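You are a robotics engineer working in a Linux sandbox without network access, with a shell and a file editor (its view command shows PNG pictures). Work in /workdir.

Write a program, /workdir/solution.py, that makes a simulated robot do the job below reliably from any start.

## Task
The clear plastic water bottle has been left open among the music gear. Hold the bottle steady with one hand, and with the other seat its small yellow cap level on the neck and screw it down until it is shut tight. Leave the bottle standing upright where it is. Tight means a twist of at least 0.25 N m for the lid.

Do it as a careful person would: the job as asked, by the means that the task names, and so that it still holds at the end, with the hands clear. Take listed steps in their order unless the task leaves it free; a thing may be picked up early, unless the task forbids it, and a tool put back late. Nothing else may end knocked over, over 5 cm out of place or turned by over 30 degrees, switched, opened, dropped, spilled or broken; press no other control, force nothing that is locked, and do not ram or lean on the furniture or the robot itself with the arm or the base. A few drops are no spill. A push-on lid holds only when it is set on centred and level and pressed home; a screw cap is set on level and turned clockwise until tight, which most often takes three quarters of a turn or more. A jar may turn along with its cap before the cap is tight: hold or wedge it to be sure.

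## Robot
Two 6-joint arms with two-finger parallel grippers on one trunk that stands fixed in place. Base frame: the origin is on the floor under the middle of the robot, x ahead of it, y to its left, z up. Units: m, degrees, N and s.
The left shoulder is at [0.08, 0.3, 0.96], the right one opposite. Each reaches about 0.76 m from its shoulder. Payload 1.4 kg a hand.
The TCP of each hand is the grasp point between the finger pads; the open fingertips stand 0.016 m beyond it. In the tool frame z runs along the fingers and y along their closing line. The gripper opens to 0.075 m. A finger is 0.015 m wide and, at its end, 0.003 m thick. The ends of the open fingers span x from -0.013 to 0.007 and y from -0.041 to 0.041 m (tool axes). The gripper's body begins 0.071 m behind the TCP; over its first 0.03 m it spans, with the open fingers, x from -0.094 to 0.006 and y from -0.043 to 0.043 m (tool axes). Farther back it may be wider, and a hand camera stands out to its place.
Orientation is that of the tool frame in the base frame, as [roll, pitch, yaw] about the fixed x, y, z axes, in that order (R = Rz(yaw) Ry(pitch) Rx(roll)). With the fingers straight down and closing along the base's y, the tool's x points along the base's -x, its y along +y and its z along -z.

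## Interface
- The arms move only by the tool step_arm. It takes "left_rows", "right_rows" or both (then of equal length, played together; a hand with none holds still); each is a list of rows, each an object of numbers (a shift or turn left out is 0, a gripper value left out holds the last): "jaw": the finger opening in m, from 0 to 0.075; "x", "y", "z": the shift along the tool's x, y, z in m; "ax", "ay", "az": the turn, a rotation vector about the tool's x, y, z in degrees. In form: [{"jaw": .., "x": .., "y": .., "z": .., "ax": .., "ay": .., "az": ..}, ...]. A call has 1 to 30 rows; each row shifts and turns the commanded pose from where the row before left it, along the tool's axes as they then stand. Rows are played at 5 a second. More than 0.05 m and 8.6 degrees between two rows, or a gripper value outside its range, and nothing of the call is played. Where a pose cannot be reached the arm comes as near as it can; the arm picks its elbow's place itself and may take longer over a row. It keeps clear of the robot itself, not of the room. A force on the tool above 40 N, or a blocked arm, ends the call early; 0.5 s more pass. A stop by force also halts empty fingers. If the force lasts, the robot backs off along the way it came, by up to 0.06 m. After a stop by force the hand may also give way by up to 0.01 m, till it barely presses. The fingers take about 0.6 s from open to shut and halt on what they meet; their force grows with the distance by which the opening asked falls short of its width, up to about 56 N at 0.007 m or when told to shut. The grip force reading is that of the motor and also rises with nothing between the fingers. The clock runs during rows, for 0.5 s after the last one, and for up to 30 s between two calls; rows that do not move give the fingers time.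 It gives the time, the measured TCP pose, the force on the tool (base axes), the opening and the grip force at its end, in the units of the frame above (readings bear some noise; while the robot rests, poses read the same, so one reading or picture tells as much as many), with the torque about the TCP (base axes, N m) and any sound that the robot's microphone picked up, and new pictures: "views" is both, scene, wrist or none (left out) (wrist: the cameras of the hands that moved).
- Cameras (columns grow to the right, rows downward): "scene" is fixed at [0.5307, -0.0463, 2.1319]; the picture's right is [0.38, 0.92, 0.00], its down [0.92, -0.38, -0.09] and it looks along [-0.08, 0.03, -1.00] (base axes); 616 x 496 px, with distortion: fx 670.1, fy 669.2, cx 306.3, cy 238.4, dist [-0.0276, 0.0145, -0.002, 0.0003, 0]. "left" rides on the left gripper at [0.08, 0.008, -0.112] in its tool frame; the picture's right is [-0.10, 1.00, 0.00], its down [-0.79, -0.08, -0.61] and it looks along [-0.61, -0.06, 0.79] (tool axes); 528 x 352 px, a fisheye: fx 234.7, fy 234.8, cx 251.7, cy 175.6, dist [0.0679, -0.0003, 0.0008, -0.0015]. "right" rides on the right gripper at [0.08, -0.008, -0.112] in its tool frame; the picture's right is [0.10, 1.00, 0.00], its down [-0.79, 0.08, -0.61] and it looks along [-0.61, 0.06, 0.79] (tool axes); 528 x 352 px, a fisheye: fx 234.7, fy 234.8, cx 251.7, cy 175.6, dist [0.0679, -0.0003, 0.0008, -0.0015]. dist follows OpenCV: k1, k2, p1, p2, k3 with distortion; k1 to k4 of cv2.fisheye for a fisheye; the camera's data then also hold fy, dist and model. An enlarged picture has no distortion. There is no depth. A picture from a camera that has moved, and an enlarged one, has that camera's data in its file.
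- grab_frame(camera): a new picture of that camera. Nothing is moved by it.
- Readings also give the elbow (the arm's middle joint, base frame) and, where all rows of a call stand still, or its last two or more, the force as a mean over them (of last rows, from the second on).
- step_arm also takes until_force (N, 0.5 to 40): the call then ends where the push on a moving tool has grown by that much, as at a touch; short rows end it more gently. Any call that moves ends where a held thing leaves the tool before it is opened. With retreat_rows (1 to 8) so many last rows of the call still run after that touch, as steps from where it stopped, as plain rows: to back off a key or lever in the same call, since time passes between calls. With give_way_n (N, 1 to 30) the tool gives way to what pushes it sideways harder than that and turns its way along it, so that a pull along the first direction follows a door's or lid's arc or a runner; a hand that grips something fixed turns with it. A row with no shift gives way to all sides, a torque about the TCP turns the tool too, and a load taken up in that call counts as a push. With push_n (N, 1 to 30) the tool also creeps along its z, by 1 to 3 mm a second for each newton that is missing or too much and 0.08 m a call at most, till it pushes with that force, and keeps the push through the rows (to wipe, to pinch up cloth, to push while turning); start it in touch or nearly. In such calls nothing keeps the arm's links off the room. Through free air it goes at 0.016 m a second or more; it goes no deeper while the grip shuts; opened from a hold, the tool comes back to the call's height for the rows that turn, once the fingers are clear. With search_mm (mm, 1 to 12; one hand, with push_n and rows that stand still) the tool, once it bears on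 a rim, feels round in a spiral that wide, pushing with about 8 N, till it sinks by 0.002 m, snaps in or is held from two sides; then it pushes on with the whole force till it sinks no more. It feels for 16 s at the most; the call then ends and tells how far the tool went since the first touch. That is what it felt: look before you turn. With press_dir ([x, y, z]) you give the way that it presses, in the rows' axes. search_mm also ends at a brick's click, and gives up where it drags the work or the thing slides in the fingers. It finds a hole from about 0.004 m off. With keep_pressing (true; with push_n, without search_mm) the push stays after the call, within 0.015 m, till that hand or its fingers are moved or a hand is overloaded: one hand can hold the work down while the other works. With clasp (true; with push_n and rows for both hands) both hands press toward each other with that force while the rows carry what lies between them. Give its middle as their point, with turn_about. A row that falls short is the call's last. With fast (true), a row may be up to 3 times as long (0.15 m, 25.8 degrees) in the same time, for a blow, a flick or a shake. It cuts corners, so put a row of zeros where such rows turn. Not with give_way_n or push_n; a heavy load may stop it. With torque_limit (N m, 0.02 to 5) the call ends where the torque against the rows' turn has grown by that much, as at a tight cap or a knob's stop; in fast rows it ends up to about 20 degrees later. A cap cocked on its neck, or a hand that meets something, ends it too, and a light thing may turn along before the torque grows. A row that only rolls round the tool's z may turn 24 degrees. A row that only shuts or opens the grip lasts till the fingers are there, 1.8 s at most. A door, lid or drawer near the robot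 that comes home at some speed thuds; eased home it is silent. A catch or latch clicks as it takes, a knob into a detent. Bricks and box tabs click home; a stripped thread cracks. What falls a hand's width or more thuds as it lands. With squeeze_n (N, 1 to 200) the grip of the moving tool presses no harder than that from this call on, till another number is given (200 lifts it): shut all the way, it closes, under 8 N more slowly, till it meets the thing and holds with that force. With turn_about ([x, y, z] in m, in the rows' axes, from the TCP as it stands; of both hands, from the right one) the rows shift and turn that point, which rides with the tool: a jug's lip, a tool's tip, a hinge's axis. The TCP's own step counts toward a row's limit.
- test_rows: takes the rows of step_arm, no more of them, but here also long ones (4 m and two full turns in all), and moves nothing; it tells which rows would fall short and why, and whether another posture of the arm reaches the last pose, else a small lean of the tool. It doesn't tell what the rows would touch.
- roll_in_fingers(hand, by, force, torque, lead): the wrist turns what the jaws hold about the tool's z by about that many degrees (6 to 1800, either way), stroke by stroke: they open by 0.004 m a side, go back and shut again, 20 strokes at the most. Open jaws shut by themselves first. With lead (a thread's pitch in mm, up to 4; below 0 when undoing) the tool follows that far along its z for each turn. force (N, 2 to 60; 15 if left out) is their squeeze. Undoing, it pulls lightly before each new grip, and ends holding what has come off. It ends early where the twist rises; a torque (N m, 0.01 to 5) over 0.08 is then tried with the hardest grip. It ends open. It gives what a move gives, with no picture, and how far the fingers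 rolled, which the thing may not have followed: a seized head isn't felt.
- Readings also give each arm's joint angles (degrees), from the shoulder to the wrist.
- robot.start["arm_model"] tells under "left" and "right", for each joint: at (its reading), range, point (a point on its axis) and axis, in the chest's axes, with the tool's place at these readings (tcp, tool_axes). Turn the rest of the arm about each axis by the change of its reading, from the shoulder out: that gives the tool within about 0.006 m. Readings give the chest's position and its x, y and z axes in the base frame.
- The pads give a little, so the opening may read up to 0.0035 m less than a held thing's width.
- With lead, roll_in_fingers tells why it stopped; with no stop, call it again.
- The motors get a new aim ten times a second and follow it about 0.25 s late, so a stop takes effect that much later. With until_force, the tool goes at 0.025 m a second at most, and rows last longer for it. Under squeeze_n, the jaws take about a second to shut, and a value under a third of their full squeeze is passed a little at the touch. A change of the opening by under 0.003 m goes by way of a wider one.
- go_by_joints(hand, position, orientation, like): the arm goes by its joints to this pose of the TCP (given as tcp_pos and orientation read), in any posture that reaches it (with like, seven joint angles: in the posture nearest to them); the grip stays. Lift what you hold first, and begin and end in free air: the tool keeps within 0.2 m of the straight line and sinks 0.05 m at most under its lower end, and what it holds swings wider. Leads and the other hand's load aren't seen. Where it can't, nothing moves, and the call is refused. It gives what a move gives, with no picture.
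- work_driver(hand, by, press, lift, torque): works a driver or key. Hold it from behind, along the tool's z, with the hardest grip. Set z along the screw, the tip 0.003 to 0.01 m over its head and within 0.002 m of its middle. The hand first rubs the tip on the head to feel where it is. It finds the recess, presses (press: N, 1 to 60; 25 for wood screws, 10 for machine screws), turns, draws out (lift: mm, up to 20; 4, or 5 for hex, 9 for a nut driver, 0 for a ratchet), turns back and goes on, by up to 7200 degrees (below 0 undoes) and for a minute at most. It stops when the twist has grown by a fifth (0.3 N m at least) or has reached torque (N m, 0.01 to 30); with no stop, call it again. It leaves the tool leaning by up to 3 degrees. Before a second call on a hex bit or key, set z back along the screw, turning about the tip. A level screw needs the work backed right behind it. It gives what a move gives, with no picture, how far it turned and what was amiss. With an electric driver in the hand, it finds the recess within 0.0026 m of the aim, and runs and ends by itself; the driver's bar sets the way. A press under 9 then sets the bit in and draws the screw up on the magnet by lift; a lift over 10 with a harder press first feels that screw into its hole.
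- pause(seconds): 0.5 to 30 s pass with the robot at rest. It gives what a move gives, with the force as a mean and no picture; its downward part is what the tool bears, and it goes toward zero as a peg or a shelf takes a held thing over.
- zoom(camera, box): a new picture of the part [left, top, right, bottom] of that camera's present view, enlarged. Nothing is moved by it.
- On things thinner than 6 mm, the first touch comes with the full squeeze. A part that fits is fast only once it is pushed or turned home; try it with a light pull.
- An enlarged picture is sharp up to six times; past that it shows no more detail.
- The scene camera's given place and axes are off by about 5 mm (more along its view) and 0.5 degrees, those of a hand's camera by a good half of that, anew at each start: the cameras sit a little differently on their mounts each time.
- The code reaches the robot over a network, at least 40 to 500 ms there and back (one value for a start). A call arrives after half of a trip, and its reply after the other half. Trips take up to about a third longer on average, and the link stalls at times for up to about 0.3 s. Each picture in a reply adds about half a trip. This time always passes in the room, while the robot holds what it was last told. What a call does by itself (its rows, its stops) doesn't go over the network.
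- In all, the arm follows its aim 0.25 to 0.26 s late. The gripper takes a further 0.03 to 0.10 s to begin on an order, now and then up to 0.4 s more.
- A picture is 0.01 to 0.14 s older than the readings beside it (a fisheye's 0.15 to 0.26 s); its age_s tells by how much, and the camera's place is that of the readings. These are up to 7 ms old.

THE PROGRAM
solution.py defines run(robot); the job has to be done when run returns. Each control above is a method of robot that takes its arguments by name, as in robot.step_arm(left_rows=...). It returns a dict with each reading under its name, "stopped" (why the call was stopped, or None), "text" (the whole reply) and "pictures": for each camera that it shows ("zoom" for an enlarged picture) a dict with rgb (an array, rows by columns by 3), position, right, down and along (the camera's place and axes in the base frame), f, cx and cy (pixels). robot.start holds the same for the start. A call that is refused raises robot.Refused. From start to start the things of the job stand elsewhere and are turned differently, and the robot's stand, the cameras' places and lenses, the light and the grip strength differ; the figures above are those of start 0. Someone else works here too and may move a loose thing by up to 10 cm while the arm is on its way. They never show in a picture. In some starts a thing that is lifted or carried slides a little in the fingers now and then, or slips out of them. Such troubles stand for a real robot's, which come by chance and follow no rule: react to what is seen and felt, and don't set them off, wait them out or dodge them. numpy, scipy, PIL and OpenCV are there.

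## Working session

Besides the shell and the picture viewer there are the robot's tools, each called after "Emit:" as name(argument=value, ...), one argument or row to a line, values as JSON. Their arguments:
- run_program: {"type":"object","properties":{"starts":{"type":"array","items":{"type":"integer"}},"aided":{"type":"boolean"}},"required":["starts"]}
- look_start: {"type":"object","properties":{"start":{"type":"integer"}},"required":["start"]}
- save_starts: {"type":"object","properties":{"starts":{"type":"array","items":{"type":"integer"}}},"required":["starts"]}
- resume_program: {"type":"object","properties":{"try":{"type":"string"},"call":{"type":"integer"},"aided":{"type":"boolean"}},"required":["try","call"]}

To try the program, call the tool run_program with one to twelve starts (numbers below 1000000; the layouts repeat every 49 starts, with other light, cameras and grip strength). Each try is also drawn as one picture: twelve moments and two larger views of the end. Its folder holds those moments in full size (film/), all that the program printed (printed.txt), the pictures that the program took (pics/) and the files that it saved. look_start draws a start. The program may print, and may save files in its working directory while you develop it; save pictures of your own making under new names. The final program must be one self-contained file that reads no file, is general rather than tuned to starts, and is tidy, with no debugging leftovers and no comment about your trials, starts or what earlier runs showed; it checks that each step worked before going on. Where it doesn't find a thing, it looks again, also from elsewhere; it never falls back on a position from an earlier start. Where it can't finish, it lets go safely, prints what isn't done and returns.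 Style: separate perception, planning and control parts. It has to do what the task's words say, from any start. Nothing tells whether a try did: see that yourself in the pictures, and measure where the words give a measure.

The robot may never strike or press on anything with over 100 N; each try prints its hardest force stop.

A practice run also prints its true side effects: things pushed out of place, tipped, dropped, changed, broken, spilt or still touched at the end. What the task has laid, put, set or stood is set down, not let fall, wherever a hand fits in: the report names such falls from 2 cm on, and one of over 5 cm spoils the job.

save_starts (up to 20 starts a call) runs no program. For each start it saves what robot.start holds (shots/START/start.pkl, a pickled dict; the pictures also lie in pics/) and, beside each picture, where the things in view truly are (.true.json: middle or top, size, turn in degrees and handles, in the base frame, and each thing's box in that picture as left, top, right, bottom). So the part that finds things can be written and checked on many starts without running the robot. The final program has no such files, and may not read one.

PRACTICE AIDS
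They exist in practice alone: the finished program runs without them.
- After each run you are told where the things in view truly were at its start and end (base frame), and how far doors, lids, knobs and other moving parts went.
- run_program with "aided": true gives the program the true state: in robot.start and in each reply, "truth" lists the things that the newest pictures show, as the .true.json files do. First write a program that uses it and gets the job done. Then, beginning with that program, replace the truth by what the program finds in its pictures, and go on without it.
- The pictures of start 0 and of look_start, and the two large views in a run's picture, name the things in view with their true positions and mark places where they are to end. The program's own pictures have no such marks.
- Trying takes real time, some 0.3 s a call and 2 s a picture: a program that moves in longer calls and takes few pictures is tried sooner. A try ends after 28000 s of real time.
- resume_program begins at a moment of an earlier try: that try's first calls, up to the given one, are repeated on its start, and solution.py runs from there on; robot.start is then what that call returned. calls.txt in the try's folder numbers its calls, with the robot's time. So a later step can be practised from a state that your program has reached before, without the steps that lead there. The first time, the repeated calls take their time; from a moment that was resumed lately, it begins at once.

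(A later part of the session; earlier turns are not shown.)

Emit:
run_program(
  starts=[30,1000,19,8,24,33,41,39],
  aided=true,
)

```text
start 30: the program ran to its end; ended at 297 s after 251 calls; force stops 0; side effects: none; picture: runs/028_start30/film.png
truly, at the start (base frame, m): water bottle middle [0.473, 0.083, 0.856], turned -101.0 degrees; tape record key middle [0.514, 0.412, 0.793], slid to -0.0 (shut 0.0, open 0.002); tape play key middle [0.537, 0.39, 0.793], slid to -0.0 (shut 0.0, open 0.002); tape rewind key middle [0.559, 0.367, 0.793], slid to -0.0 (shut 0.0, open 0.002); tape stop key middle [0.582, 0.344, 0.793], slid to -0.0 (shut 0.0, open 0.002); cassette middle [0.424, 0.509, 0.756], turned -37.0 degrees; tape recorder lid middle [0.606, 0.436, 0.807], turned to -0.0 degrees (shut 0.0, open 100.0); tape recorder middle [0.622, 0.453, 0.778], turned -45.0 degrees; cassette middle [0.491, 0.576, 0.756], turned -46.0 degrees; velvet record brush middle [0.7, 0.233, 0.763], turned -35.0 degrees; sponge middle [0.301, 0.612, 0.766]; marker pen middle [0.732, 0.371, 0.759], turned 40.0 degrees; cassette middle [0.559, 0.643, 0.756], turned -55.0 degrees; top desk drawers desk drawer middle [0.495, 0.255, 0.504], slid to 0.0 (shut 0.0, open 0.385); rechargeable battery middle [0.34, 0.681, 0.757], turned -5.0 degrees; lid middle [0.686, 0.021, 0.756], turned -45.0 degrees
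truly, at the end (base frame, m): water bottle middle [0.476, 0.083, 0.856], turned -103.0 degrees; lid middle [0.476, 0.083, 0.96], turned 92.0 degrees; tape record key middle [0.514, 0.412, 0.793], slid to -0.0 (shut 0.0, open 0.002); tape play key middle [0.537, 0.39, 0.793], slid to -0.0 (shut 0.0, open 0.002); tape rewind key middle [0.559, 0.367, 0.793], slid to -0.0 (shut 0.0, open 0.002); tape stop key middle [0.582, 0.344, 0.793], slid to -0.0 (shut 0.0, open 0.002); tape recorder lid middle [0.606, 0.436, 0.807], turned to -0.0 degrees (shut 0.0, open 100.0); cassette middle [0.424, 0.509, 0.756], turned -37.0 degrees
truly, parts that move: tape record key slides from 0 (shut) to 2 (open) mm: -0 at the start, -0 to -0 on the way, -0 at the end; tape play key slides from 0 (shut) to 2 (open) mm: -0 at the start, -0 to -0 on the way, -0 at the end; tape rewind key slides from 0 (shut) to 2 (open) mm: -0 at the start, -0 to -0 on the way, -0 at the end; tape stop key slides from 0 (shut) to 2 (open) mm: -0 at the start, -0 to -0 on the way, -0 at the end; tape recorder lid turns from 0 (shut) to 100 (open) degrees: -0 at the start, -0 to -0 on the way, -0 at the end; top desk drawers desk drawer slides from 0 (shut) to 385 (open) mm: 0 at the start, 0 to 0 on the way, 0 at the end; platter turns from 0 (shut) to 360 (open) degrees: -0 at the start, -0 to -0 on the way, -0 at the end; record player start key slides from 0 (shut) to 2 (open) mm: -0 at the start, -0 to -0 on the way, -0 at the end
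Setback: the cap lies too far for this pinch of the left hand.
Setback: the cap lies too far for this pinch of the right hand.
The cap is screwed on tight.
The bottle stands free.
calls 251 clock 297.1

start 1000: the program ran to its end; ended at 903 s after 790 calls; force stops 0; side effects: none; picture: runs/028_start1000/film.png
truly, at the start (base frame, m): water bottle middle [0.582, -0.117, 0.856], turned 126.0 degrees; tape record key middle [0.479, 0.306, 0.793], slid to -0.0 (shut 0.0, open 0.002); tape play key middle [0.501, 0.284, 0.793], slid to -0.0 (shut 0.0, open 0.002); tape rewind key middle [0.524, 0.261, 0.793], slid to -0.0 (shut 0.0, open 0.002); cassette middle [0.389, 0.403, 0.756], turned -37.0 degrees; tape stop key middle [0.547, 0.238, 0.793], slid to -0.0 (shut 0.0, open 0.002); tape recorder lid middle [0.57, 0.33, 0.807], turned to -0.0 degrees (shut 0.0, open 100.0); cassette middle [0.456, 0.47, 0.756], turned -46.0 degrees; tape recorder middle [0.587, 0.346, 0.778], turned -45.0 degrees; sponge middle [0.265, 0.506, 0.766]; cassette middle [0.523, 0.537, 0.756], turned -55.0 degrees; rechargeable battery middle [0.304, 0.575, 0.757], turned -5.0 degrees; marker pen middle [0.696, 0.265, 0.759], turned 40.0 degrees; velvet record brush middle [0.665, 0.127, 0.763], turned -35.0 degrees; rechargeable battery middle [0.324, 0.621, 0.757], turned -35.0 degrees; lid middle [0.651, -0.085, 0.756], turned -45.0 degrees
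truly, at the end (base frame, m): water bottle middle [0.584, -0.119, 0.856], turned 126.0 degrees; tape record key middle [0.479, 0.306, 0.793], slid to -0.0 (shut 0.0, open 0.002); tape play key middle [0.501, 0.284, 0.793], slid to -0.0 (shut 0.0, open 0.002); tape rewind key middle [0.524, 0.261, 0.793], slid to -0.0 (shut 0.0, open 0.002); tape stop key middle [0.547, 0.238, 0.793], slid to -0.0 (shut 0.0, open 0.002); tape recorder lid middle [0.57, 0.33, 0.807], turned to -0.0 degrees (shut 0.0, open 100.0); cassette middle [0.389, 0.403, 0.756], turned -37.0 degrees; tape recorder middle [0.587, 0.346, 0.778], turned -45.0 degrees; cassette middle [0.456, 0.47, 0.756], turned -46.0 degrees; sponge middle [0.265, 0.506, 0.766]; velvet record brush middle [0.665, 0.127, 0.763], turned -35.0 degrees
truly, parts that move: tape record key slides from 0 (shut) to 2 (open) mm: -0 at the start, -0 to -0 on the way, -0 at the end; tape play key slides from 0 (shut) to 2 (open) mm: -0 at the start, -0 to -0 on the way, -0 at the end; tape rewind key slides from 0 (shut) to 2 (open) mm: -0 at the start, -0 to -0 on the way, -0 at the end; tape stop key slides from 0 (shut) to 2 (open) mm: -0 at the start, -0 to -0 on the way, -0 at the end; tape recorder lid turns from 0 (shut) to 100 (open) degrees: -0 at the start, -0 to -0 on the way, -0 at the end; speed switch slides from 0 (shut) to 30 (open) mm: 0 at the start, 0 to 0 on the way, 0 at the end; platter turns from 0 (shut) to 360 (open) degrees: -0 at the start, -0 to -0 on the way, -0 at the end; record player volume knob turns from -140 (shut) to 140 (open) degrees: -140 at the start, -140 to -140 on the way, -140 at the end
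Setback: the cap is no longer where it was seen.
Setback: the cap is no longer where it was seen.
Setback: the cap does not take the thread.
Setback: the cap does not take the thread.
Setback: the cap is no longer where it was seen.
Setback: the cap is no longer where it was seen.
Setback: the cap is no longer where it was seen.
Setback: the cap is no longer where it was seen.
Not done: the cap is not screwed on tight.
The bottle stands free.
calls 790 clock 902.5

start 19: the program ran to its end; ended at 318 s after 255 calls; force stops 0; side effects: none; picture: runs/028_start19/film.png
truly, at the start (base frame, m): water bottle middle [0.611, 0.055, 0.856], turned 135.0 degrees; tape record key middle [0.514, 0.412, 0.793], slid to -0.0 (shut 0.0, open 0.002); tape play key middle [0.537, 0.39, 0.793], slid to -0.0 (shut 0.0, open 0.002); tape rewind key middle [0.559, 0.367, 0.793], slid to -0.0 (shut 0.0, open 0.002); tape stop key middle [0.582, 0.344, 0.793], slid to -0.0 (shut 0.0, open 0.002); cassette middle [0.424, 0.509, 0.756], turned -37.0 degrees; tape recorder lid middle [0.606, 0.436, 0.807], turned to -0.0 degrees (shut 0.0, open 100.0); tape recorder middle [0.622, 0.453, 0.778], turned -45.0 degrees; cassette middle [0.491, 0.576, 0.756], turned -46.0 degrees; velvet record brush middle [0.7, 0.233, 0.763], turned -35.0 degrees; sponge middle [0.301, 0.612, 0.766]; marker pen middle [0.732, 0.371, 0.759], turned 40.0 degrees; top desk drawers desk drawer middle [0.495, 0.255, 0.504], slid to 0.0 (shut 0.0, open 0.385); cassette middle [0.559, 0.643, 0.756], turned -55.0 degrees; rechargeable battery middle [0.34, 0.681, 0.757], turned -5.0 degrees; lid middle [0.686, 0.021, 0.756], turned -45.0 degrees
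truly, at the end (base frame, m): water bottle middle [0.614, 0.056, 0.856], turned 130.0 degrees; lid middle [0.614, 0.056, 0.96], turned 15.0 degrees; tape record key middle [0.514, 0.412, 0.793], slid to -0.0 (shut 0.0, open 0.002); tape play key middle [0.537, 0.39, 0.793], slid to -0.0 (shut 0.0, open 0.002); tape rewind key middle [0.559, 0.367, 0.793], slid to -0.0 (shut 0.0, open 0.002); tape stop key middle [0.582, 0.344, 0.793], slid to -0.0 (shut 0.0, open 0.002); tape recorder lid middle [0.606, 0.436, 0.807], turned to -0.0 degrees (shut 0.0, open 100.0); cassette middle [0.424, 0.509, 0.756], turned -37.0 degrees; tape recorder middle [0.622, 0.453, 0.778], turned -45.0 degrees
truly, parts that move: tape record key slides from 0 (shut) to 2 (open) mm: -0 at the start, -0 to -0 on the way, -0 at the end; tape play key slides from 0 (shut) to 2 (open) mm: -0 at the start, -0 to -0 on the way, -0 at the end; tape rewind key slides from 0 (shut) to 2 (open) mm: -0 at the start, -0 to -0 on the way, -0 at the end; tape stop key slides from 0 (shut) to 2 (open) mm: -0 at the start, -0 to -0 on the way, -0 at the end; tape recorder lid turns from 0 (shut) to 100 (open) degrees: -0 at the start, -0 to -0 on the way, -0 at the end; top desk drawers desk drawer slides from 0 (shut) to 385 (open) mm: 0 at the start, 0 to 0 on the way, 0 at the end; platter turns from 0 (shut) to 360 (open) degrees: -0 at the start, -0 to -0 on the way, -0 at the end; tonearm turns from 14 (shut) to -2 (open) degrees: 13.9 at the start, 13.9 to 13.9 on the way, 13.9 at the end
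Setback: the cap lies too far for this pinch of the right hand.
The cap is screwed on tight.
The bottle stands free.
calls 255 clock 317.6

start 8: the program ran to its end; ended at 339 s after 228 calls; force stops 0; side effects: none; picture: runs/028_start8/film.png
truly, at the start (base frame, m): water bottle middle [0.597, 0.065, 0.856], turned 49.0 degrees; tape record key middle [0.514, 0.412, 0.793], slid to -0.0 (shut 0.0, open 0.002); tape play key middle [0.537, 0.39, 0.793], slid to -0.0 (shut 0.0, open 0.002); tape rewind key middle [0.559, 0.367, 0.793], slid to -0.0 (shut 0.0, open 0.002); tape stop key middle [0.582, 0.344, 0.793], slid to -0.0 (shut 0.0, open 0.002); cassette middle [0.424, 0.509, 0.756], turned -37.0 degrees; tape recorder lid middle [0.606, 0.436, 0.807], turned to -0.0 degrees (shut 0.0, open 100.0); tape recorder middle [0.622, 0.453, 0.778], turned -45.0 degrees; cassette middle [0.491, 0.576, 0.756], turned -46.0 degrees; velvet record brush middle [0.7, 0.233, 0.763], turned -35.0 degrees; sponge middle [0.301, 0.612, 0.766]; marker pen middle [0.732, 0.371, 0.759], turned 40.0 degrees; top desk drawers desk drawer middle [0.495, 0.255, 0.504], slid to 0.0 (shut 0.0, open 0.385); cassette middle [0.559, 0.643, 0.756], turned -55.0 degrees; rechargeable battery middle [0.34, 0.681, 0.757], turned -5.0 degrees; lid middle [0.686, 0.021, 0.756], turned -45.0 degrees
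truly, at the end (base frame, m): water bottle middle [0.598, 0.066, 0.856], turned 40.0 degrees; lid middle [0.598, 0.066, 0.96], turned 21.0 degrees; tape record key middle [0.514, 0.412, 0.793], slid to -0.0 (shut 0.0, open 0.002); tape play key middle [0.537, 0.39, 0.793], slid to -0.0 (shut 0.0, open 0.002); tape rewind key middle [0.559, 0.367, 0.793], slid to -0.0 (shut 0.0, open 0.002); tape stop key middle [0.582, 0.344, 0.793], slid to -0.0 (shut 0.0, open 0.002); tape recorder lid middle [0.606, 0.436, 0.807], turned to -0.0 degrees (shut 0.0, open 100.0); cassette middle [0.424, 0.509, 0.756], turned -37.0 degrees
truly, parts that move: tape record key slides from 0 (shut) to 2 (open) mm: -0 at the start, -0 to -0 on the way, -0 at the end; tape play key slides from 0 (shut) to 2 (open) mm: -0 at the start, -0 to -0 on the way, -0 at the end; tape rewind key slides from 0 (shut) to 2 (open) mm: -0 at the start, -0 to -0 on the way, -0 at the end; tape stop key slides from 0 (shut) to 2 (open) mm: -0 at the start, -0 to -0 on the way, -0 at the end; tape recorder lid turns from 0 (shut) to 100 (open) degrees: -0 at the start, -0 to -0 on the way, -0 at the end; top desk drawers desk drawer slides from 0 (shut) to 385 (open) mm: 0 at the start, 0 to 0 on the way, 0 at the end; speed switch slides from 0 (shut) to 30 (open) mm: 0 at the start, 0 to 0 on the way, 0 at the end; record player start key slides from 0 (shut) to 2 (open) mm: -0 at the start, -0 to -0 on the way, -0 at the end
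The cap is screwed on tight.
The bottle stands free.
calls 228 clock 338.3

start 24: the program ran to its end; ended at 876 s after 757 calls; force stops 0; side effects: none; picture: runs/028_start24/film.png
truly, at the start (base frame, m): water bottle middle [0.59, -0.136, 0.856], turned -29.0 degrees; tape record key middle [0.479, 0.306, 0.793], slid to -0.0 (shut 0.0, open 0.002); tape play key middle [0.501, 0.284, 0.793], slid to -0.0 (shut 0.0, open 0.002); tape rewind key middle [0.524, 0.261, 0.793], slid to -0.0 (shut 0.0, open 0.002); cassette middle [0.389, 0.403, 0.756], turned -37.0 degrees; tape stop key middle [0.547, 0.238, 0.793], slid to -0.0 (shut 0.0, open 0.002); tape recorder lid middle [0.57, 0.33, 0.807], turned to -0.0 degrees (shut 0.0, open 100.0); cassette middle [0.456, 0.47, 0.756], turned -46.0 degrees; tape recorder middle [0.587, 0.346, 0.778], turned -45.0 degrees; sponge middle [0.265, 0.506, 0.766]; cassette middle [0.523, 0.537, 0.756], turned -55.0 degrees; rechargeable battery middle [0.304, 0.575, 0.757], turned -5.0 degrees; marker pen middle [0.696, 0.265, 0.759], turned 40.0 degrees; velvet record brush middle [0.665, 0.127, 0.763], turned -35.0 degrees; rechargeable battery middle [0.324, 0.621, 0.757], turned -35.0 degrees; lid middle [0.651, -0.085, 0.756], turned -45.0 degrees
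truly, at the end (base frame, m): water bottle middle [0.592, -0.134, 0.856], turned -22.0 degrees; lid middle [0.592, -0.134, 0.96], turned 111.0 degrees; tape record key middle [0.479, 0.306, 0.793], slid to -0.0 (shut 0.0, open 0.002); tape play key middle [0.501, 0.284, 0.793], slid to -0.0 (shut 0.0, open 0.002); tape rewind key middle [0.524, 0.261, 0.793], slid to -0.0 (shut 0.0, open 0.002); tape stop key middle [0.547, 0.238, 0.793], slid to -0.0 (shut 0.0, open 0.002); tape recorder lid middle [0.57, 0.33, 0.807], turned to -0.0 degrees (shut 0.0, open 100.0); cassette middle [0.389, 0.403, 0.756], turned -37.0 degrees; tape recorder middle [0.587, 0.346, 0.778], turned -45.0 degrees; cassette middle [0.456, 0.47, 0.756], turned -46.0 degrees; sponge middle [0.265, 0.506, 0.766]; velvet record brush middle [0.665, 0.127, 0.763], turned -35.0 degrees
truly, parts that move: tape record key slides from 0 (shut) to 2 (open) mm: -0 at the start, -0 to -0 on the way, -0 at the end; tape play key slides from 0 (shut) to 2 (open) mm: -0 at the start, -0 to -0 on the way, -0 at the end; tape rewind key slides from 0 (shut) to 2 (open) mm: -0 at the start, -0 to -0 on the way, -0 at the end; tape stop key slides from 0 (shut) to 2 (open) mm: -0 at the start, -0 to -0 on the way, -0 at the end; tape recorder lid turns from 0 (shut) to 100 (open) degrees: -0 at the start, -0 to -0 on the way, -0 at the end; speed switch slides from 0 (shut) to 30 (open) mm: 0 at the start, 0 to 0 on the way, 0 at the end; platter turns from 0 (shut) to 360 (open) degrees: -0 at the start, -0 to -0 on the way, -0 at the end; record player volume knob turns from -140 (shut) to 140 (open) degrees: -140 at the start, -140 to -140 on the way, -140 at the end
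Setback: the cap does not take the thread.
Setback: the cap does not take the thread.
The cap is screwed on tight.
The bottle stands free.
calls 757 clock 875.3

start 33: the program ran to its end; ended at 172 s after 207 calls; force stops 0; side effects: none; picture: runs/028_start33/film.png
truly, at the start (base frame, m): water bottle middle [0.581, 0.018, 0.856], turned -87.0 degrees; tape play key middle [0.501, 0.425, 0.793], slid to -0.0 (shut 0.0, open 0.002); tape rewind key middle [0.524, 0.402, 0.793], slid to -0.0 (shut 0.0, open 0.002); tape record key middle [0.479, 0.448, 0.793], slid to -0.0 (shut 0.0, open 0.002); tape stop key middle [0.547, 0.38, 0.793], slid to -0.0 (shut 0.0, open 0.002); tape recorder lid middle [0.57, 0.471, 0.807], turned to -0.0 degrees (shut 0.0, open 100.0); cassette middle [0.389, 0.544, 0.756], turned -37.0 degrees; tape recorder middle [0.587, 0.488, 0.778], turned -45.0 degrees; velvet record brush middle [0.665, 0.269, 0.763], turned -35.0 degrees; cassette middle [0.456, 0.612, 0.756], turned -46.0 degrees; marker pen middle [0.696, 0.407, 0.759], turned 40.0 degrees; lid middle [0.651, 0.057, 0.756], turned -45.0 degrees; top desk drawers desk drawer middle [0.46, 0.29, 0.504], slid to 0.0 (shut 0.0, open 0.385); sponge middle [0.265, 0.647, 0.766]; cassette middle [0.523, 0.679, 0.756], turned -55.0 degrees; rechargeable battery middle [0.304, 0.716, 0.757], turned -5.0 degrees
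truly, at the end (base frame, m): water bottle middle [0.581, 0.018, 0.856], turned -87.0 degrees; tape rewind key middle [0.524, 0.402, 0.793], slid to -0.0 (shut 0.0, open 0.002); tape play key middle [0.501, 0.425, 0.793], slid to -0.0 (shut 0.0, open 0.002); tape stop key middle [0.547, 0.38, 0.793], slid to -0.0 (shut 0.0, open 0.002); tape record key middle [0.479, 0.448, 0.793], slid to -0.0 (shut 0.0, open 0.002); tape recorder lid middle [0.57, 0.471, 0.807], turned to -0.0 degrees (shut 0.0, open 100.0); cassette middle [0.389, 0.544, 0.756], turned -37.0 degrees; velvet record brush middle [0.665, 0.269, 0.763], turned -35.0 degrees
truly, parts that move: tape play key slides from 0 (shut) to 2 (open) mm: -0 at the start, -0 to -0 on the way, -0 at the end; tape rewind key slides from 0 (shut) to 2 (open) mm: -0 at the start, -0 to -0 on the way, -0 at the end; tape record key slides from 0 (shut) to 2 (open) mm: -0 at the start, -0 to -0 on the way, -0 at the end; tape stop key slides from 0 (shut) to 2 (open) mm: -0 at the start, -0 to -0 on the way, -0 at the end; tape recorder lid turns from 0 (shut) to 100 (open) degrees: -0 at the start, -0 to -0 on the way, -0 at the end; top desk drawers desk drawer slides from 0 (shut) to 385 (open) mm: 0 at the start, 0 to 0 on the way, 0 at the end; platter turns from 0 (shut) to 360 (open) degrees: -0 at the start, -0 to -0 on the way, -0 at the end; speed switch slides from 0 (shut) to 30 (open) mm: 0 at the start, 0 to 0 on the way, 0 at the end
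Setback: no hand can get at the cap.
Setback: the cap lies too far for this pinch of the left hand.
Setback: no hand can get at the cap.
Setback: no hand can get at the cap.
Setback: no hand can get at the cap.
Setback: no hand can get at the cap.
Setback: no hand can get at the cap.
Setback: no hand can get at the cap.
Not done: the cap is not screwed on tight.
The bottle stands free.
calls 207 clock 171.3

start 41: the program ran to its end; ended at 264 s after 189 calls; force stops 0; side effects: none; picture: runs/028_start41/film.png
truly, at the start (base frame, m): water bottle middle [0.545, 0.107, 0.856], turned 29.0 degrees; tape record key middle [0.514, 0.412, 0.793], slid to -0.0 (shut 0.0, open 0.002); tape play key middle [0.537, 0.39, 0.793], slid to -0.0 (shut 0.0, open 0.002); tape rewind key middle [0.559, 0.367, 0.793], slid to -0.0 (shut 0.0, open 0.002); tape stop key middle [0.582, 0.344, 0.793], slid to -0.0 (shut 0.0, open 0.002); cassette middle [0.424, 0.509, 0.756], turned -37.0 degrees; tape recorder lid middle [0.606, 0.436, 0.807], turned to -0.0 degrees (shut 0.0, open 100.0); tape recorder middle [0.622, 0.453, 0.778], turned -45.0 degrees; cassette middle [0.491, 0.576, 0.756], turned -46.0 degrees; velvet record brush middle [0.7, 0.233, 0.763], turned -35.0 degrees; sponge middle [0.301, 0.612, 0.766]; marker pen middle [0.732, 0.371, 0.759], turned 40.0 degrees; top desk drawers desk drawer middle [0.495, 0.255, 0.504], slid to 0.0 (shut 0.0, open 0.385); cassette middle [0.559, 0.643, 0.756], turned -55.0 degrees; rechargeable battery middle [0.34, 0.681, 0.757], turned -5.0 degrees; lid middle [0.686, 0.021, 0.756], turned -45.0 degrees
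truly, at the end (base frame, m): water bottle middle [0.546, 0.105, 0.856], turned 25.0 degrees; lid middle [0.546, 0.105, 0.96], turned 35.0 degrees; tape record key middle [0.514, 0.412, 0.793], slid to -0.0 (shut 0.0, open 0.002); tape play key middle [0.537, 0.39, 0.793], slid to -0.0 (shut 0.0, open 0.002); tape rewind key middle [0.559, 0.367, 0.793], slid to -0.0 (shut 0.0, open 0.002); tape stop key middle [0.582, 0.344, 0.793], slid to -0.0 (shut 0.0, open 0.002); tape recorder lid middle [0.606, 0.436, 0.807], turned to -0.0 degrees (shut 0.0, open 100.0); cassette middle [0.424, 0.509, 0.756], turned -37.0 degrees; tape recorder middle [0.622, 0.453, 0.778], turned -45.0 degrees
truly, parts that move: tape record key slides from 0 (shut) to 2 (open) mm: -0 at the start, -0 to -0 on the way, -0 at the end; tape play key slides from 0 (shut) to 2 (open) mm: -0 at the start, -0 to -0 on the way, -0 at the end; tape rewind key slides from 0 (shut) to 2 (open) mm: -0 at the start, -0 to -0 on the way, -0 at the end; tape stop key slides from 0 (shut) to 2 (open) mm: -0 at the start, -0 to -0 on the way, -0 at the end; tape recorder lid turns from 0 (shut) to 100 (open) degrees: -0 at the start, -0 to -0 on the way, -0 at the end; top desk drawers desk drawer slides from 0 (shut) to 385 (open) mm: 0 at the start, 0 to 0 on the way, 0 at the end; speed switch slides from 0 (shut) to 30 (open) mm: 0 at the start, 0 to 0 on the way, 0 at the end; record player start key slides from 0 (shut) to 2 (open) mm: -0 at the start, -0 to -0 on the way, -0 at the end
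Setback: the cap lies too far for this pinch of the right hand.
The cap is screwed on tight.
The bottle stands free.
calls 189 clock 263.9

start 39: the program ran to its end; ended at 235 s after 183 calls; force stops 0; side effects: none; picture: runs/028_start39/film.png
truly, at the start (base frame, m): water bottle middle [0.561, 0.109, 0.856], turned 62.0 degrees; tape record key middle [0.514, 0.412, 0.793], slid to -0.0 (shut 0.0, open 0.002); tape play key middle [0.537, 0.39, 0.793], slid to -0.0 (shut 0.0, open 0.002); tape rewind key middle [0.559, 0.367, 0.793], slid to -0.0 (shut 0.0, open 0.002); tape stop key middle [0.582, 0.344, 0.793], slid to -0.0 (shut 0.0, open 0.002); cassette middle [0.424, 0.509, 0.756], turned -37.0 degrees; tape recorder lid middle [0.606, 0.436, 0.807], turned to -0.0 degrees (shut 0.0, open 100.0); tape recorder middle [0.622, 0.453, 0.778], turned -45.0 degrees; cassette middle [0.491, 0.576, 0.756], turned -46.0 degrees; velvet record brush middle [0.7, 0.233, 0.763], turned -35.0 degrees; sponge middle [0.301, 0.612, 0.766]; marker pen middle [0.732, 0.371, 0.759], turned 40.0 degrees; top desk drawers desk drawer middle [0.495, 0.255, 0.504], slid to 0.0 (shut 0.0, open 0.385); cassette middle [0.559, 0.643, 0.756], turned -55.0 degrees; rechargeable battery middle [0.34, 0.681, 0.757], turned -5.0 degrees; lid middle [0.686, 0.021, 0.756], turned -45.0 degrees
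truly, at the end (base frame, m): water bottle middle [0.563, 0.11, 0.856], turned 61.0 degrees; lid middle [0.563, 0.11, 0.96], turned 38.0 degrees; tape record key middle [0.514, 0.412, 0.793], slid to -0.0 (shut 0.0, open 0.002); tape play key middle [0.537, 0.39, 0.793], slid to -0.0 (shut 0.0, open 0.002); tape rewind key middle [0.559, 0.367, 0.793], slid to -0.0 (shut 0.0, open 0.002); tape stop key middle [0.582, 0.344, 0.793], slid to -0.0 (shut 0.0, open 0.002); tape recorder lid middle [0.606, 0.436, 0.807], turned to -0.0 degrees (shut 0.0, open 100.0); cassette middle [0.424, 0.509, 0.756], turned -37.0 degrees; tape recorder middle [0.622, 0.453, 0.778], turned -45.0 degrees
truly, parts that move: tape record key slides from 0 (shut) to 2 (open) mm: -0 at the start, -0 to -0 on the way, -0 at the end; tape play key slides from 0 (shut) to 2 (open) mm: -0 at the start, -0 to -0 on the way, -0 at the end; tape rewind key slides from 0 (shut) to 2 (open) mm: -0 at the start, -0 to -0 on the way, -0 at the end; tape stop key slides from 0 (shut) to 2 (open) mm: -0 at the start, -0 to -0 on the way, -0 at the end; tape recorder lid turns from 0 (shut) to 100 (open) degrees: -0 at the start, -0 to -0 on the way, -0 at the end; top desk drawers desk drawer slides from 0 (shut) to 385 (open) mm: 0 at the start, 0 to 0 on the way, 0 at the end; speed switch slides from 0 (shut) to 30 (open) mm: 0 at the start, 0 to 0 on the way, 0 at the end; record player start key slides from 0 (shut) to 2 (open) mm: -0 at the start, -0 to -0 on the way, -0 at the end
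The cap is screwed on tight.
The bottle stands free.
calls 183 clock 234.9
```

```bash
cd /workdir && grep -v ' rest \| sight ' runs/028_start33/trace.txt | cut -c1-150 | head -32; echo; grep -v ' rest \| sight ' runs/028_start1000/trace.txt | cut -c1-150 | head -100
```

```text
  4   5.5 calibrated left 0.992 [-2.1 -3.0 3.2]
  9  14.0 calibrated right 0.989 [-1.7 -1.4 0.0]
 19  23.3 survey cap [641.7 31.9 750.0] | w[581 18 856] y-87 t0 l[651 57 756] y-45 t0
 24  23.3 survey bottle [584.4 18.0 750.0] | w[581 18 856] y-87 t0 l[651 57 756] y-45 t0
 24  23.3 plan -0.013 Pinch(left az-67 l54 b0)
 29  29.3 shift -0.006 Pinch(left az-65 l54 b-12) None
 29  29.3 PRINT Setback: no hand can get at the cap.
 37  35.1 survey cap [654.1 57.9 750.0] | w[581 18 856] y-87 t0 l[651 57 756] y-45 t0
 40  35.1 survey bottle [584.1 18.1 750.0] | w[581 18 856] y-87 t0 l[651 57 756] y-45 t0
 40  35.1 plan 0.008 Pinch(left az-70 l54 b0)
 44  39.4 shift 0.010 Pinch(left az-72 l54 b0) None
 49  47.7 low       l p[653.3 93.9 820.4] e[1.6 3.1 7.9]  F[4 -0 1] T[-0.01 0.03 -0.01] g44.2 el24
 52  49.4 fit cap_outline 0.895 [652.5 53.4 746.0] [-1.6 -4.5 -12.0] [3.2 -0.6]
 52  49.4 replan 0.008 Pinch(left az-68 l54 b0) slack 0.003
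 55  53.7 fit cap_outline 0.918 [657.7 53.9 745.8] [5.2 0.5 -0.2] [3.3 -1.3]
 55  53.7 replan 0.005 Pinch(left az-64 l54 b0) slack 0.006
 59  58.5 fit cap_side_outline 0.741 [657.0 55.6 744.9] [-0.7 1.7 -0.9] [3.0 -0.3]
 59  58.5 replan 0.006 Pinch(left az-66 l54 b0) slack 0.002
 62  61.9 fit cap_side_outline 0.727 [659.1 57.6 745.3] [2.1 2.0 0.4] [2.8 0.7]
 62  61.9 replan 0.002 Pinch(left az-66 l54 b0) slack 0.001
 62  61.9 PRINT Setback: the cap lies too far for this pinch of the left hand.
 81  83.5 survey cap [642.4 34.7 750.0] | w[581 18 856] y-87 t0 l[651 57 756] y-45 t0
 85  83.5 survey bottle [584.5 18.4 750.0] | w[581 18 856] y-87 t0 l[651 57 756] y-45 t0
 85  83.5 plan -0.013 Pinch(left az-64 l54 b0)
 89  87.0 shift -0.007 Pinch(left az-57 l54 b-12) None
 89  87.0 PRINT Setback: no hand can get at the cap.
104  99.7 survey cap [640.3 32.1 750.0] | w[581 18 856] y-87 t0 l[651 57 756] y-45 t0
108  99.7 survey bottle [584.5 18.4 750.0] | w[581 18 856] y-87 t0 l[651 57 756] y-45 t0
108  99.7 plan -0.013 Pinch(left az-70 l54 b0)
112 103.3 shift -0.007 Pinch(left az-65 l54 b-12) None
112 103.3 PRINT Setback: no hand can get at the cap.
127 116.0 survey cap [642.3 32.7 750.0] | w[581 18 856] y-87 t0 l[651 57 756] y-45 t0

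  4   5.3 calibrated left 0.992 [1.0 -0.6 -2.9]
  9  13.4 calibrated right 0.985 [1.4 -1.6 1.6]
 12  16.2 survey cap [647.4 -85.6 750.0] | w[582 -117 856] y126 t0 l[651 -85 756] y-45 t0
 15  16.2 survey bottle [579.2 -117.3 750.0] | w[582 -117 856] y126 t0 l[651 -85 756] y-45 t0
 15  16.2 plan -0.013 Pinch(right az-35 l54 b0)
 20  21.0 shift 0.001 Pinch(left az-43 l54 b-12) [669.4 -3.5 750.0]
 25  29.5 low       l p[644.5 -36.4 825.0] e[1.3 1.5 8.7]  F[-8 5 1] T[-0.01 -0.06 -0.07] g44.0 el33
 28  31.1 fit cap_outline 0.897 [653.4 -95.8 763.4] [6.1 -10.2 5.4] [-3.2 -0.1]
 28  31.1 replan 0.006 Pinch(left az-43 l54 b-12) slack 0.002
 31  36.0 fit cap_outline 0.896 [659.1 -98.6 764.6] [5.7 -2.8 1.1] [-3.0 0.1]
 31  36.0 replan 0.001 Pinch(left az-37 l54 b-12) slack 0.002
 34  39.4 fit cap_side_outline 0.848 [654.5 -96.3 764.3] [-4.6 2.3 -0.2] [-3.7 -0.1]
 34  39.4 replan 0.002 Pinch(left az-39 l54 b-12) slack 0.005
 37  42.6 fit cap_side_outline 0.787 [653.3 -91.8 765.6] [-1.2 4.6 1.2] [-0.6 -2.8]
 37  42.6 replan 0.002 Pinch(left az-39 l54 b-12) slack 0.008
 38  45.1 at cap    l p[644.6 -82.1 784.6] e[-2.5 -1.5 -9.3] miss[0.7 -1.1 -0.2] 0.3 F[8 -5 -2] T[0.08 0.02 0.04] g44.0 el23
 39  46.7 pinched   l p[645.8 -82.0 790.1] e[-1.3 -1.4 -3.8]  F[13 -8 -3] T[-0.05 0.14 -0.05] g31.5 el24
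 41  51.1 TRUTH lid [0.651, -0.083, 0.764] -> [0.675, -0.005, 0.772] tilt 3
 42  52.6 set down  l p[670.5 0.1 786.2] e[0.3 -1.1 5.4] miss[2.7 -0.0 -3.9] 0.7 F[-8 3 2] T[-0.02 -0.04 0.07] g31.5 el36
 50  62.8 survey cap [674.5 -6.7 750.0] | w[582 -117 856] y126 t0 l[677 -6 756] y-45 t0
 53  62.8 survey bottle [579.2 -117.3 750.0] | w[582 -117 856] y126 t0 l[677 -6 756] y-45 t0
 53  62.8 plan 0.026 Pinch(right az6 l54 b0)
 59  73.7 low       r p[639.7 10.1 816.2] e[-2.9 0.3 2.1]  F[-7 -3 1] T[-0.03 0.04 -0.05] g44.0 el41
 62  75.2 fit cap_outline 0.908 [679.1 -4.3 753.4] [4.6 2.4 -4.6] [-0.6 -2.0]
 62  75.2 replan 0.026 Pinch(right az6 l54 b0) slack 0.018
 65  79.0 fit cap_outline 0.972 [678.9 -3.5 754.0] [-0.2 0.8 0.6] [-0.4 -2.0]
 65  79.0 replan 0.026 Pinch(right az8 l54 b0) slack 0.019
 68  82.4 fit cap_side_outline 0.638 [680.2 -4.3 753.8] [1.2 -0.8 -0.2] [1.3 -2.1]
 68  82.4 replan 0.026 Pinch(right az8 l54 b0) slack 0.019
 71  85.3 fit cap_side_outline 0.470 [680.8 -4.4 754.7] [0.6 -0.0 0.9] [-0.4 -3.5]
 71  85.3 PRINT Setback: the cap is no longer where it was seen.
 81  99.3 survey cap [674.5 -6.6 750.0] | w[582 -117 856] y126 t0 l[677 -6 756] y-45 t0
 84  99.3 survey bottle [579.1 -117.3 750.0] | w[582 -117 856] y126 t0 l[677 -6 756] y-45 t0
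 84  99.3 plan 0.024 Pinch(right az8 l54 b0)
 90 109.8 low       r p[653.6 11.9 818.8] e[-1.1 2.0 4.7]  F[-8 -4 2] T[0.00 0.01 -0.05] g44.0 el34
 93 111.4 fit cap_outline 0.825 [679.1 -3.8 753.4] [4.5 2.8 -4.6] [-0.3 -1.4]
 93 111.4 replan 0.025 Pinch(right az6 l54 b0) slack 0.017
 96 114.7 fit cap_outline 0.958 [679.2 -3.3 754.1] [0.1 0.5 0.7] [-0.4 -2.1]
 96 114.7 replan 0.026 Pinch(right az6 l54 b0) slack 0.018
 99 118.1 fit cap_side_outline 0.767 [679.9 -3.9 753.8] [0.7 -0.6 -0.3] [0.1 -3.3]
 99 118.1 replan 0.025 Pinch(right az6 l54 b0) slack 0.017
102 121.0 fit cap_side_outline 0.487 [680.5 -4.5 755.1] [0.6 -0.6 1.3] [0.4 -2.1]
102 121.0 PRINT Setback: the cap is no longer where it was seen.
112 134.7 survey cap [674.5 -6.7 750.0] | w[582 -117 856] y126 t0 l[677 -6 756] y-45 t0
115 134.7 survey bottle [579.2 -117.3 750.0] | w[582 -117 856] y126 t0 l[677 -6 756] y-45 t0
115 134.7 plan 0.024 Pinch(right az6 l54 b0)
122 146.3 low       r p[640.6 9.8 818.3] e[-1.9 0.0 4.2]  F[-7 -4 2] T[-0.03 0.03 -0.09] g44.0 el41
125 147.8 fit cap_outline 0.883 [679.4 -4.0 753.4] [4.9 2.7 -4.6] [-0.6 -1.8]
125 147.8 replan 0.026 Pinch(right az8 l54 b0) slack 0.019
129 152.6 fit cap_outline 0.970 [679.4 -3.6 754.0] [0.1 0.5 0.6] [-0.4 -2.1]
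129 152.6 replan 0.026 Pinch(right az8 l54 b0) slack 0.019
132 155.9 fit cap_side_outline 0.737 [680.0 -4.1 753.7] [0.5 -0.6 -0.3] [1.0 -3.4]
132 155.9 replan 0.026 Pinch(right az8 l54 b0) slack 0.019
135 159.0 fit cap_side_outline 0.622 [679.8 -4.7 754.5] [-0.2 -0.6 0.8] [3.0 -2.0]
135 159.0 replan 0.026 Pinch(right az8 l54 b0) slack 0.019
136 160.6 at cap    r p[672.8 -5.6 772.7] e[-0.2 1.8 -0.4] miss[1.2 0.8 0.9] 0.2 F[-2 -2 0] T[-0.04 -0.01 0.01] g44.0 el33
137 162.1 pinched   r p[673.1 -5.1 773.0] e[0.1 2.3 -0.1]  F[-3 -1 1] T[0.00 -0.04 0.03] g30.4 el33
139 165.0 TRUTH lid [0.673, -0.01, 0.762] -> [0.678, -0.007, 0.798] tilt 1
140 166.7 TRUTH lid [0.678, -0.007, 0.798] -> [0.647, 0.006, 0.797] tilt 3
145 176.0 fit ring_outline 0.893 [601.0 -128.7 770.9] [21.8 -11.3 10.9] [-5.6 1.2]
146 179.3 run-up    l p[561.9 -78.2 867.2] e[-0.8 1.2 3.1] miss[0.5 -1.3 0.8] 0.2 F[-1 1 0] T[0.01 0.12 -0.04] g75.0 el83
148 180.4 fit bottle_outline 0.717 [581.6 -118.8 764.3] [-19.4 9.8 -6.7] [-4.7 0.1]
149 183.4 run-up    l p[550.3 -81.2 857.5] e[0.2 1.6 -9.4] miss[-0.9 0.6 -4.5] 0.6 F[4 -3 -3] T[-0.03 0.04 -0.03] g75.0 el85
151 184.5 fit bottle_outline 0.775 [580.6 -119.3 766.1] [-1.0 -0.4 1.9] [-4.6 0.3]
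154 189.3 at bottle l p[573.7 -120.2 866.8] e[0.5 2.2 6.9] miss[0.2 0.2 0.9] 0.3 F[-5 3 2] T[0.00 -0.07 -0.05] g75.0 el71
155 190.8 holding   l p[574.1 -121.5 866.4] e[0.9 0.9 6.5]  F[-8 6 5] T[0.09 0.12 -0.07] g60.7 el70
155 190.8 stroke 70.000 az 74 lean 54 slack 26
159 195.9 fit ring_outline 0.820 [572.2 -113.1 749.8] [-13.7 -5.2 -4.8] [2.6 -0.4]
160 195.9 fit cap_side_outline 0.943 [574.2 -132.2 1000.1] [-0.5 -1.0 -0.2] [-0.4 -1.1]
160 195.9 neck [-9.6 -17.2 250.3] [-3.1 -0.6] h [12.1 -1.0 15.3] | w[582 -117 857] y126 t0 l[574 -133 1006] y21 t2
160 195.9 stroke 67.500 az 73 lean 55 slack 23
161 199.3 line up   r p[583.6 -119.8 995.9] e[0.3 -1.8 5.7] miss[2.8 0.0 0.6] 0.4 F[-3 -1 1] T[0.00 0.01 0.04] g30.4 el32
163 200.4 fit ring_outline 0.917 [573.1 -113.5 751.1] [0.8 -0.5 1.3] [2.4 -0.6]
164 200.4 fit cap_side_outline 0.965 [585.7 -114.3 977.2] [0.1 0.3 0.2] [2.4 -0.6]
164 200.4 neck [3.1 1.6 226.5] [-0.1 -0.0] h [11.8 -1.0 15.4] | w[582 -117 857] y126 t0 l[586 -116 982] y18 t1
166 204.2 line up   r p[580.7 -120.6 986.3] e[0.8 -0.8 -8.1] miss[0.5 0.6 -0.6] 0.3 F[0 -1 -1] T[0.00 0.04 -0.03] g30.4 el37
168 205.4 fit ring_outline 0.967 [574.6 -115.0 751.7] [1.5 -1.5 0.6] [2.2 -0.5]
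169 205.4 fit cap_side_outline 0.952 [583.1 -115.8 967.9] [0.2 -0.4 -0.0] [2.5 -0.5]
169 205.4 neck [0.3 1.0 216.4] [0.3 0.0] h [12.0 -1.3 15.2] | w[582 -117 857] y126 t0 l[583 -116 972] y18 t1
170 208.7 seated    r p[582.4 -122.3 983.6] e[1.4 0.7 -3.4]  F[2 0 0] T[-0.01 0.04 0.00] g30.4 el39
172 209.9 fit ring_outline 0.981 [575.6 -116.4 751.4] [1.1 -1.4 -0.3] [2.1 -0.5]
173 209.9 fit cap_side_outline 0.962 [585.2 -116.9 964.8] [0.2 0.5 -0.3] [1.6 -0.4]
173 209.9 neck [1.8 1.3 213.6] [-0.5 0.1] h [11.9 -1.4 15.9] | w[582 -117 857] y126 t0 l[584 -116 970] y18 t0
174 212.6 seated    r p[584.2 -122.4 983.4] e[2.9 2.6 2.8]  F[8 1 3] T[-0.02 0.09 -0.09] g30.4 el41
176 213.7 fit ring_outline 0.971 [576.0 -116.4 751.5] [0.4 0.1 0.1] [2.0 -0.7]
177 213.7 fit cap_side_outline 0.955 [587.0 -117.2 965.1] [-0.4 -0.4 0.5] [0.4 -1.1]
177 213.7 neck [3.7 1.7 213.9] [-1.6 -0.4] h [11.7 -1.2 15.2] | w[582 -117 857] y126 t0 l[586 -115 970] y18 t1
180 217.2 fit ring_outline 0.939 [575.2 -115.9 751.1] [-0.8 0.4 -0.4] [2.2 -0.8]
181 217.2 fit cap_side_outline 0.952 [589.3 -117.2 973.3] [0.2 -0.3 0.0] [0.6 -0.8]
181 217.2 neck [5.6 1.8 222.5] [-1.6 -0.0] h [11.8 -1.4 15.0] | w[582 -117 857] y126 t0 l[588 -115 978] y18 t1
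181 217.2 stroke 67.500 az 72 lean 55 slack 25
185 222.3 line up   r p[583.3 -123.9 998.6] e[0.9 2.8 -2.4] miss[1.8 0.1 2.4] 0.8 F[3 -0 1] T[-0.05 -0.01 0.00] g30.4 el34
187 223.4 fit ring_outline 0.865 [575.3 -115.6 751.7] [0.1 0.3 0.6] [2.1 -1.2]
188 223.4 fit cap_side_outline 0.954 [586.1 -118.8 980.2] [0.2 0.3 -0.1] [1.5 -0.8]
188 223.4 neck [2.2 1.6 228.8] [-0.7 0.4] h [11.7 -1.5 15.2] | w[582 -117 857] y126 t0 l[585 -117 985] y18 t0
192 228.9 line up   r p[582.0 -124.6 986.7] e[2.2 1.0 -8.5] miss[0.7 -0.6 -0.7] 0.3 F[6 -0 1] T[-0.10 -0.01 -0.05] g30.4 el38
194 230.1 fit ring_outline 0.981 [575.7 -117.2 751.9] [-0.1 -3.0 0.2] [2.1 -0.5]
195 230.1 fit cap_side_outline 0.944 [584.1 -119.5 968.5] [-0.5 -0.1 0.2] [2.1 -1.1]
195 230.1 neck [0.4 -0.4 216.8] [-0.0 -0.5] h [11.7 -1.0 15.0] | w[582 -117 857] y126 t0 l[583 -118 973] y18 t1
197 233.0 line up   r p[581.9 -123.1 986.3] e[1.7 -1.6 4.9] miss[-0.2 -0.4 -1.2] 0.2 F[1 -0 1] T[0.05 -0.04 0.01] g30.4 el37
```

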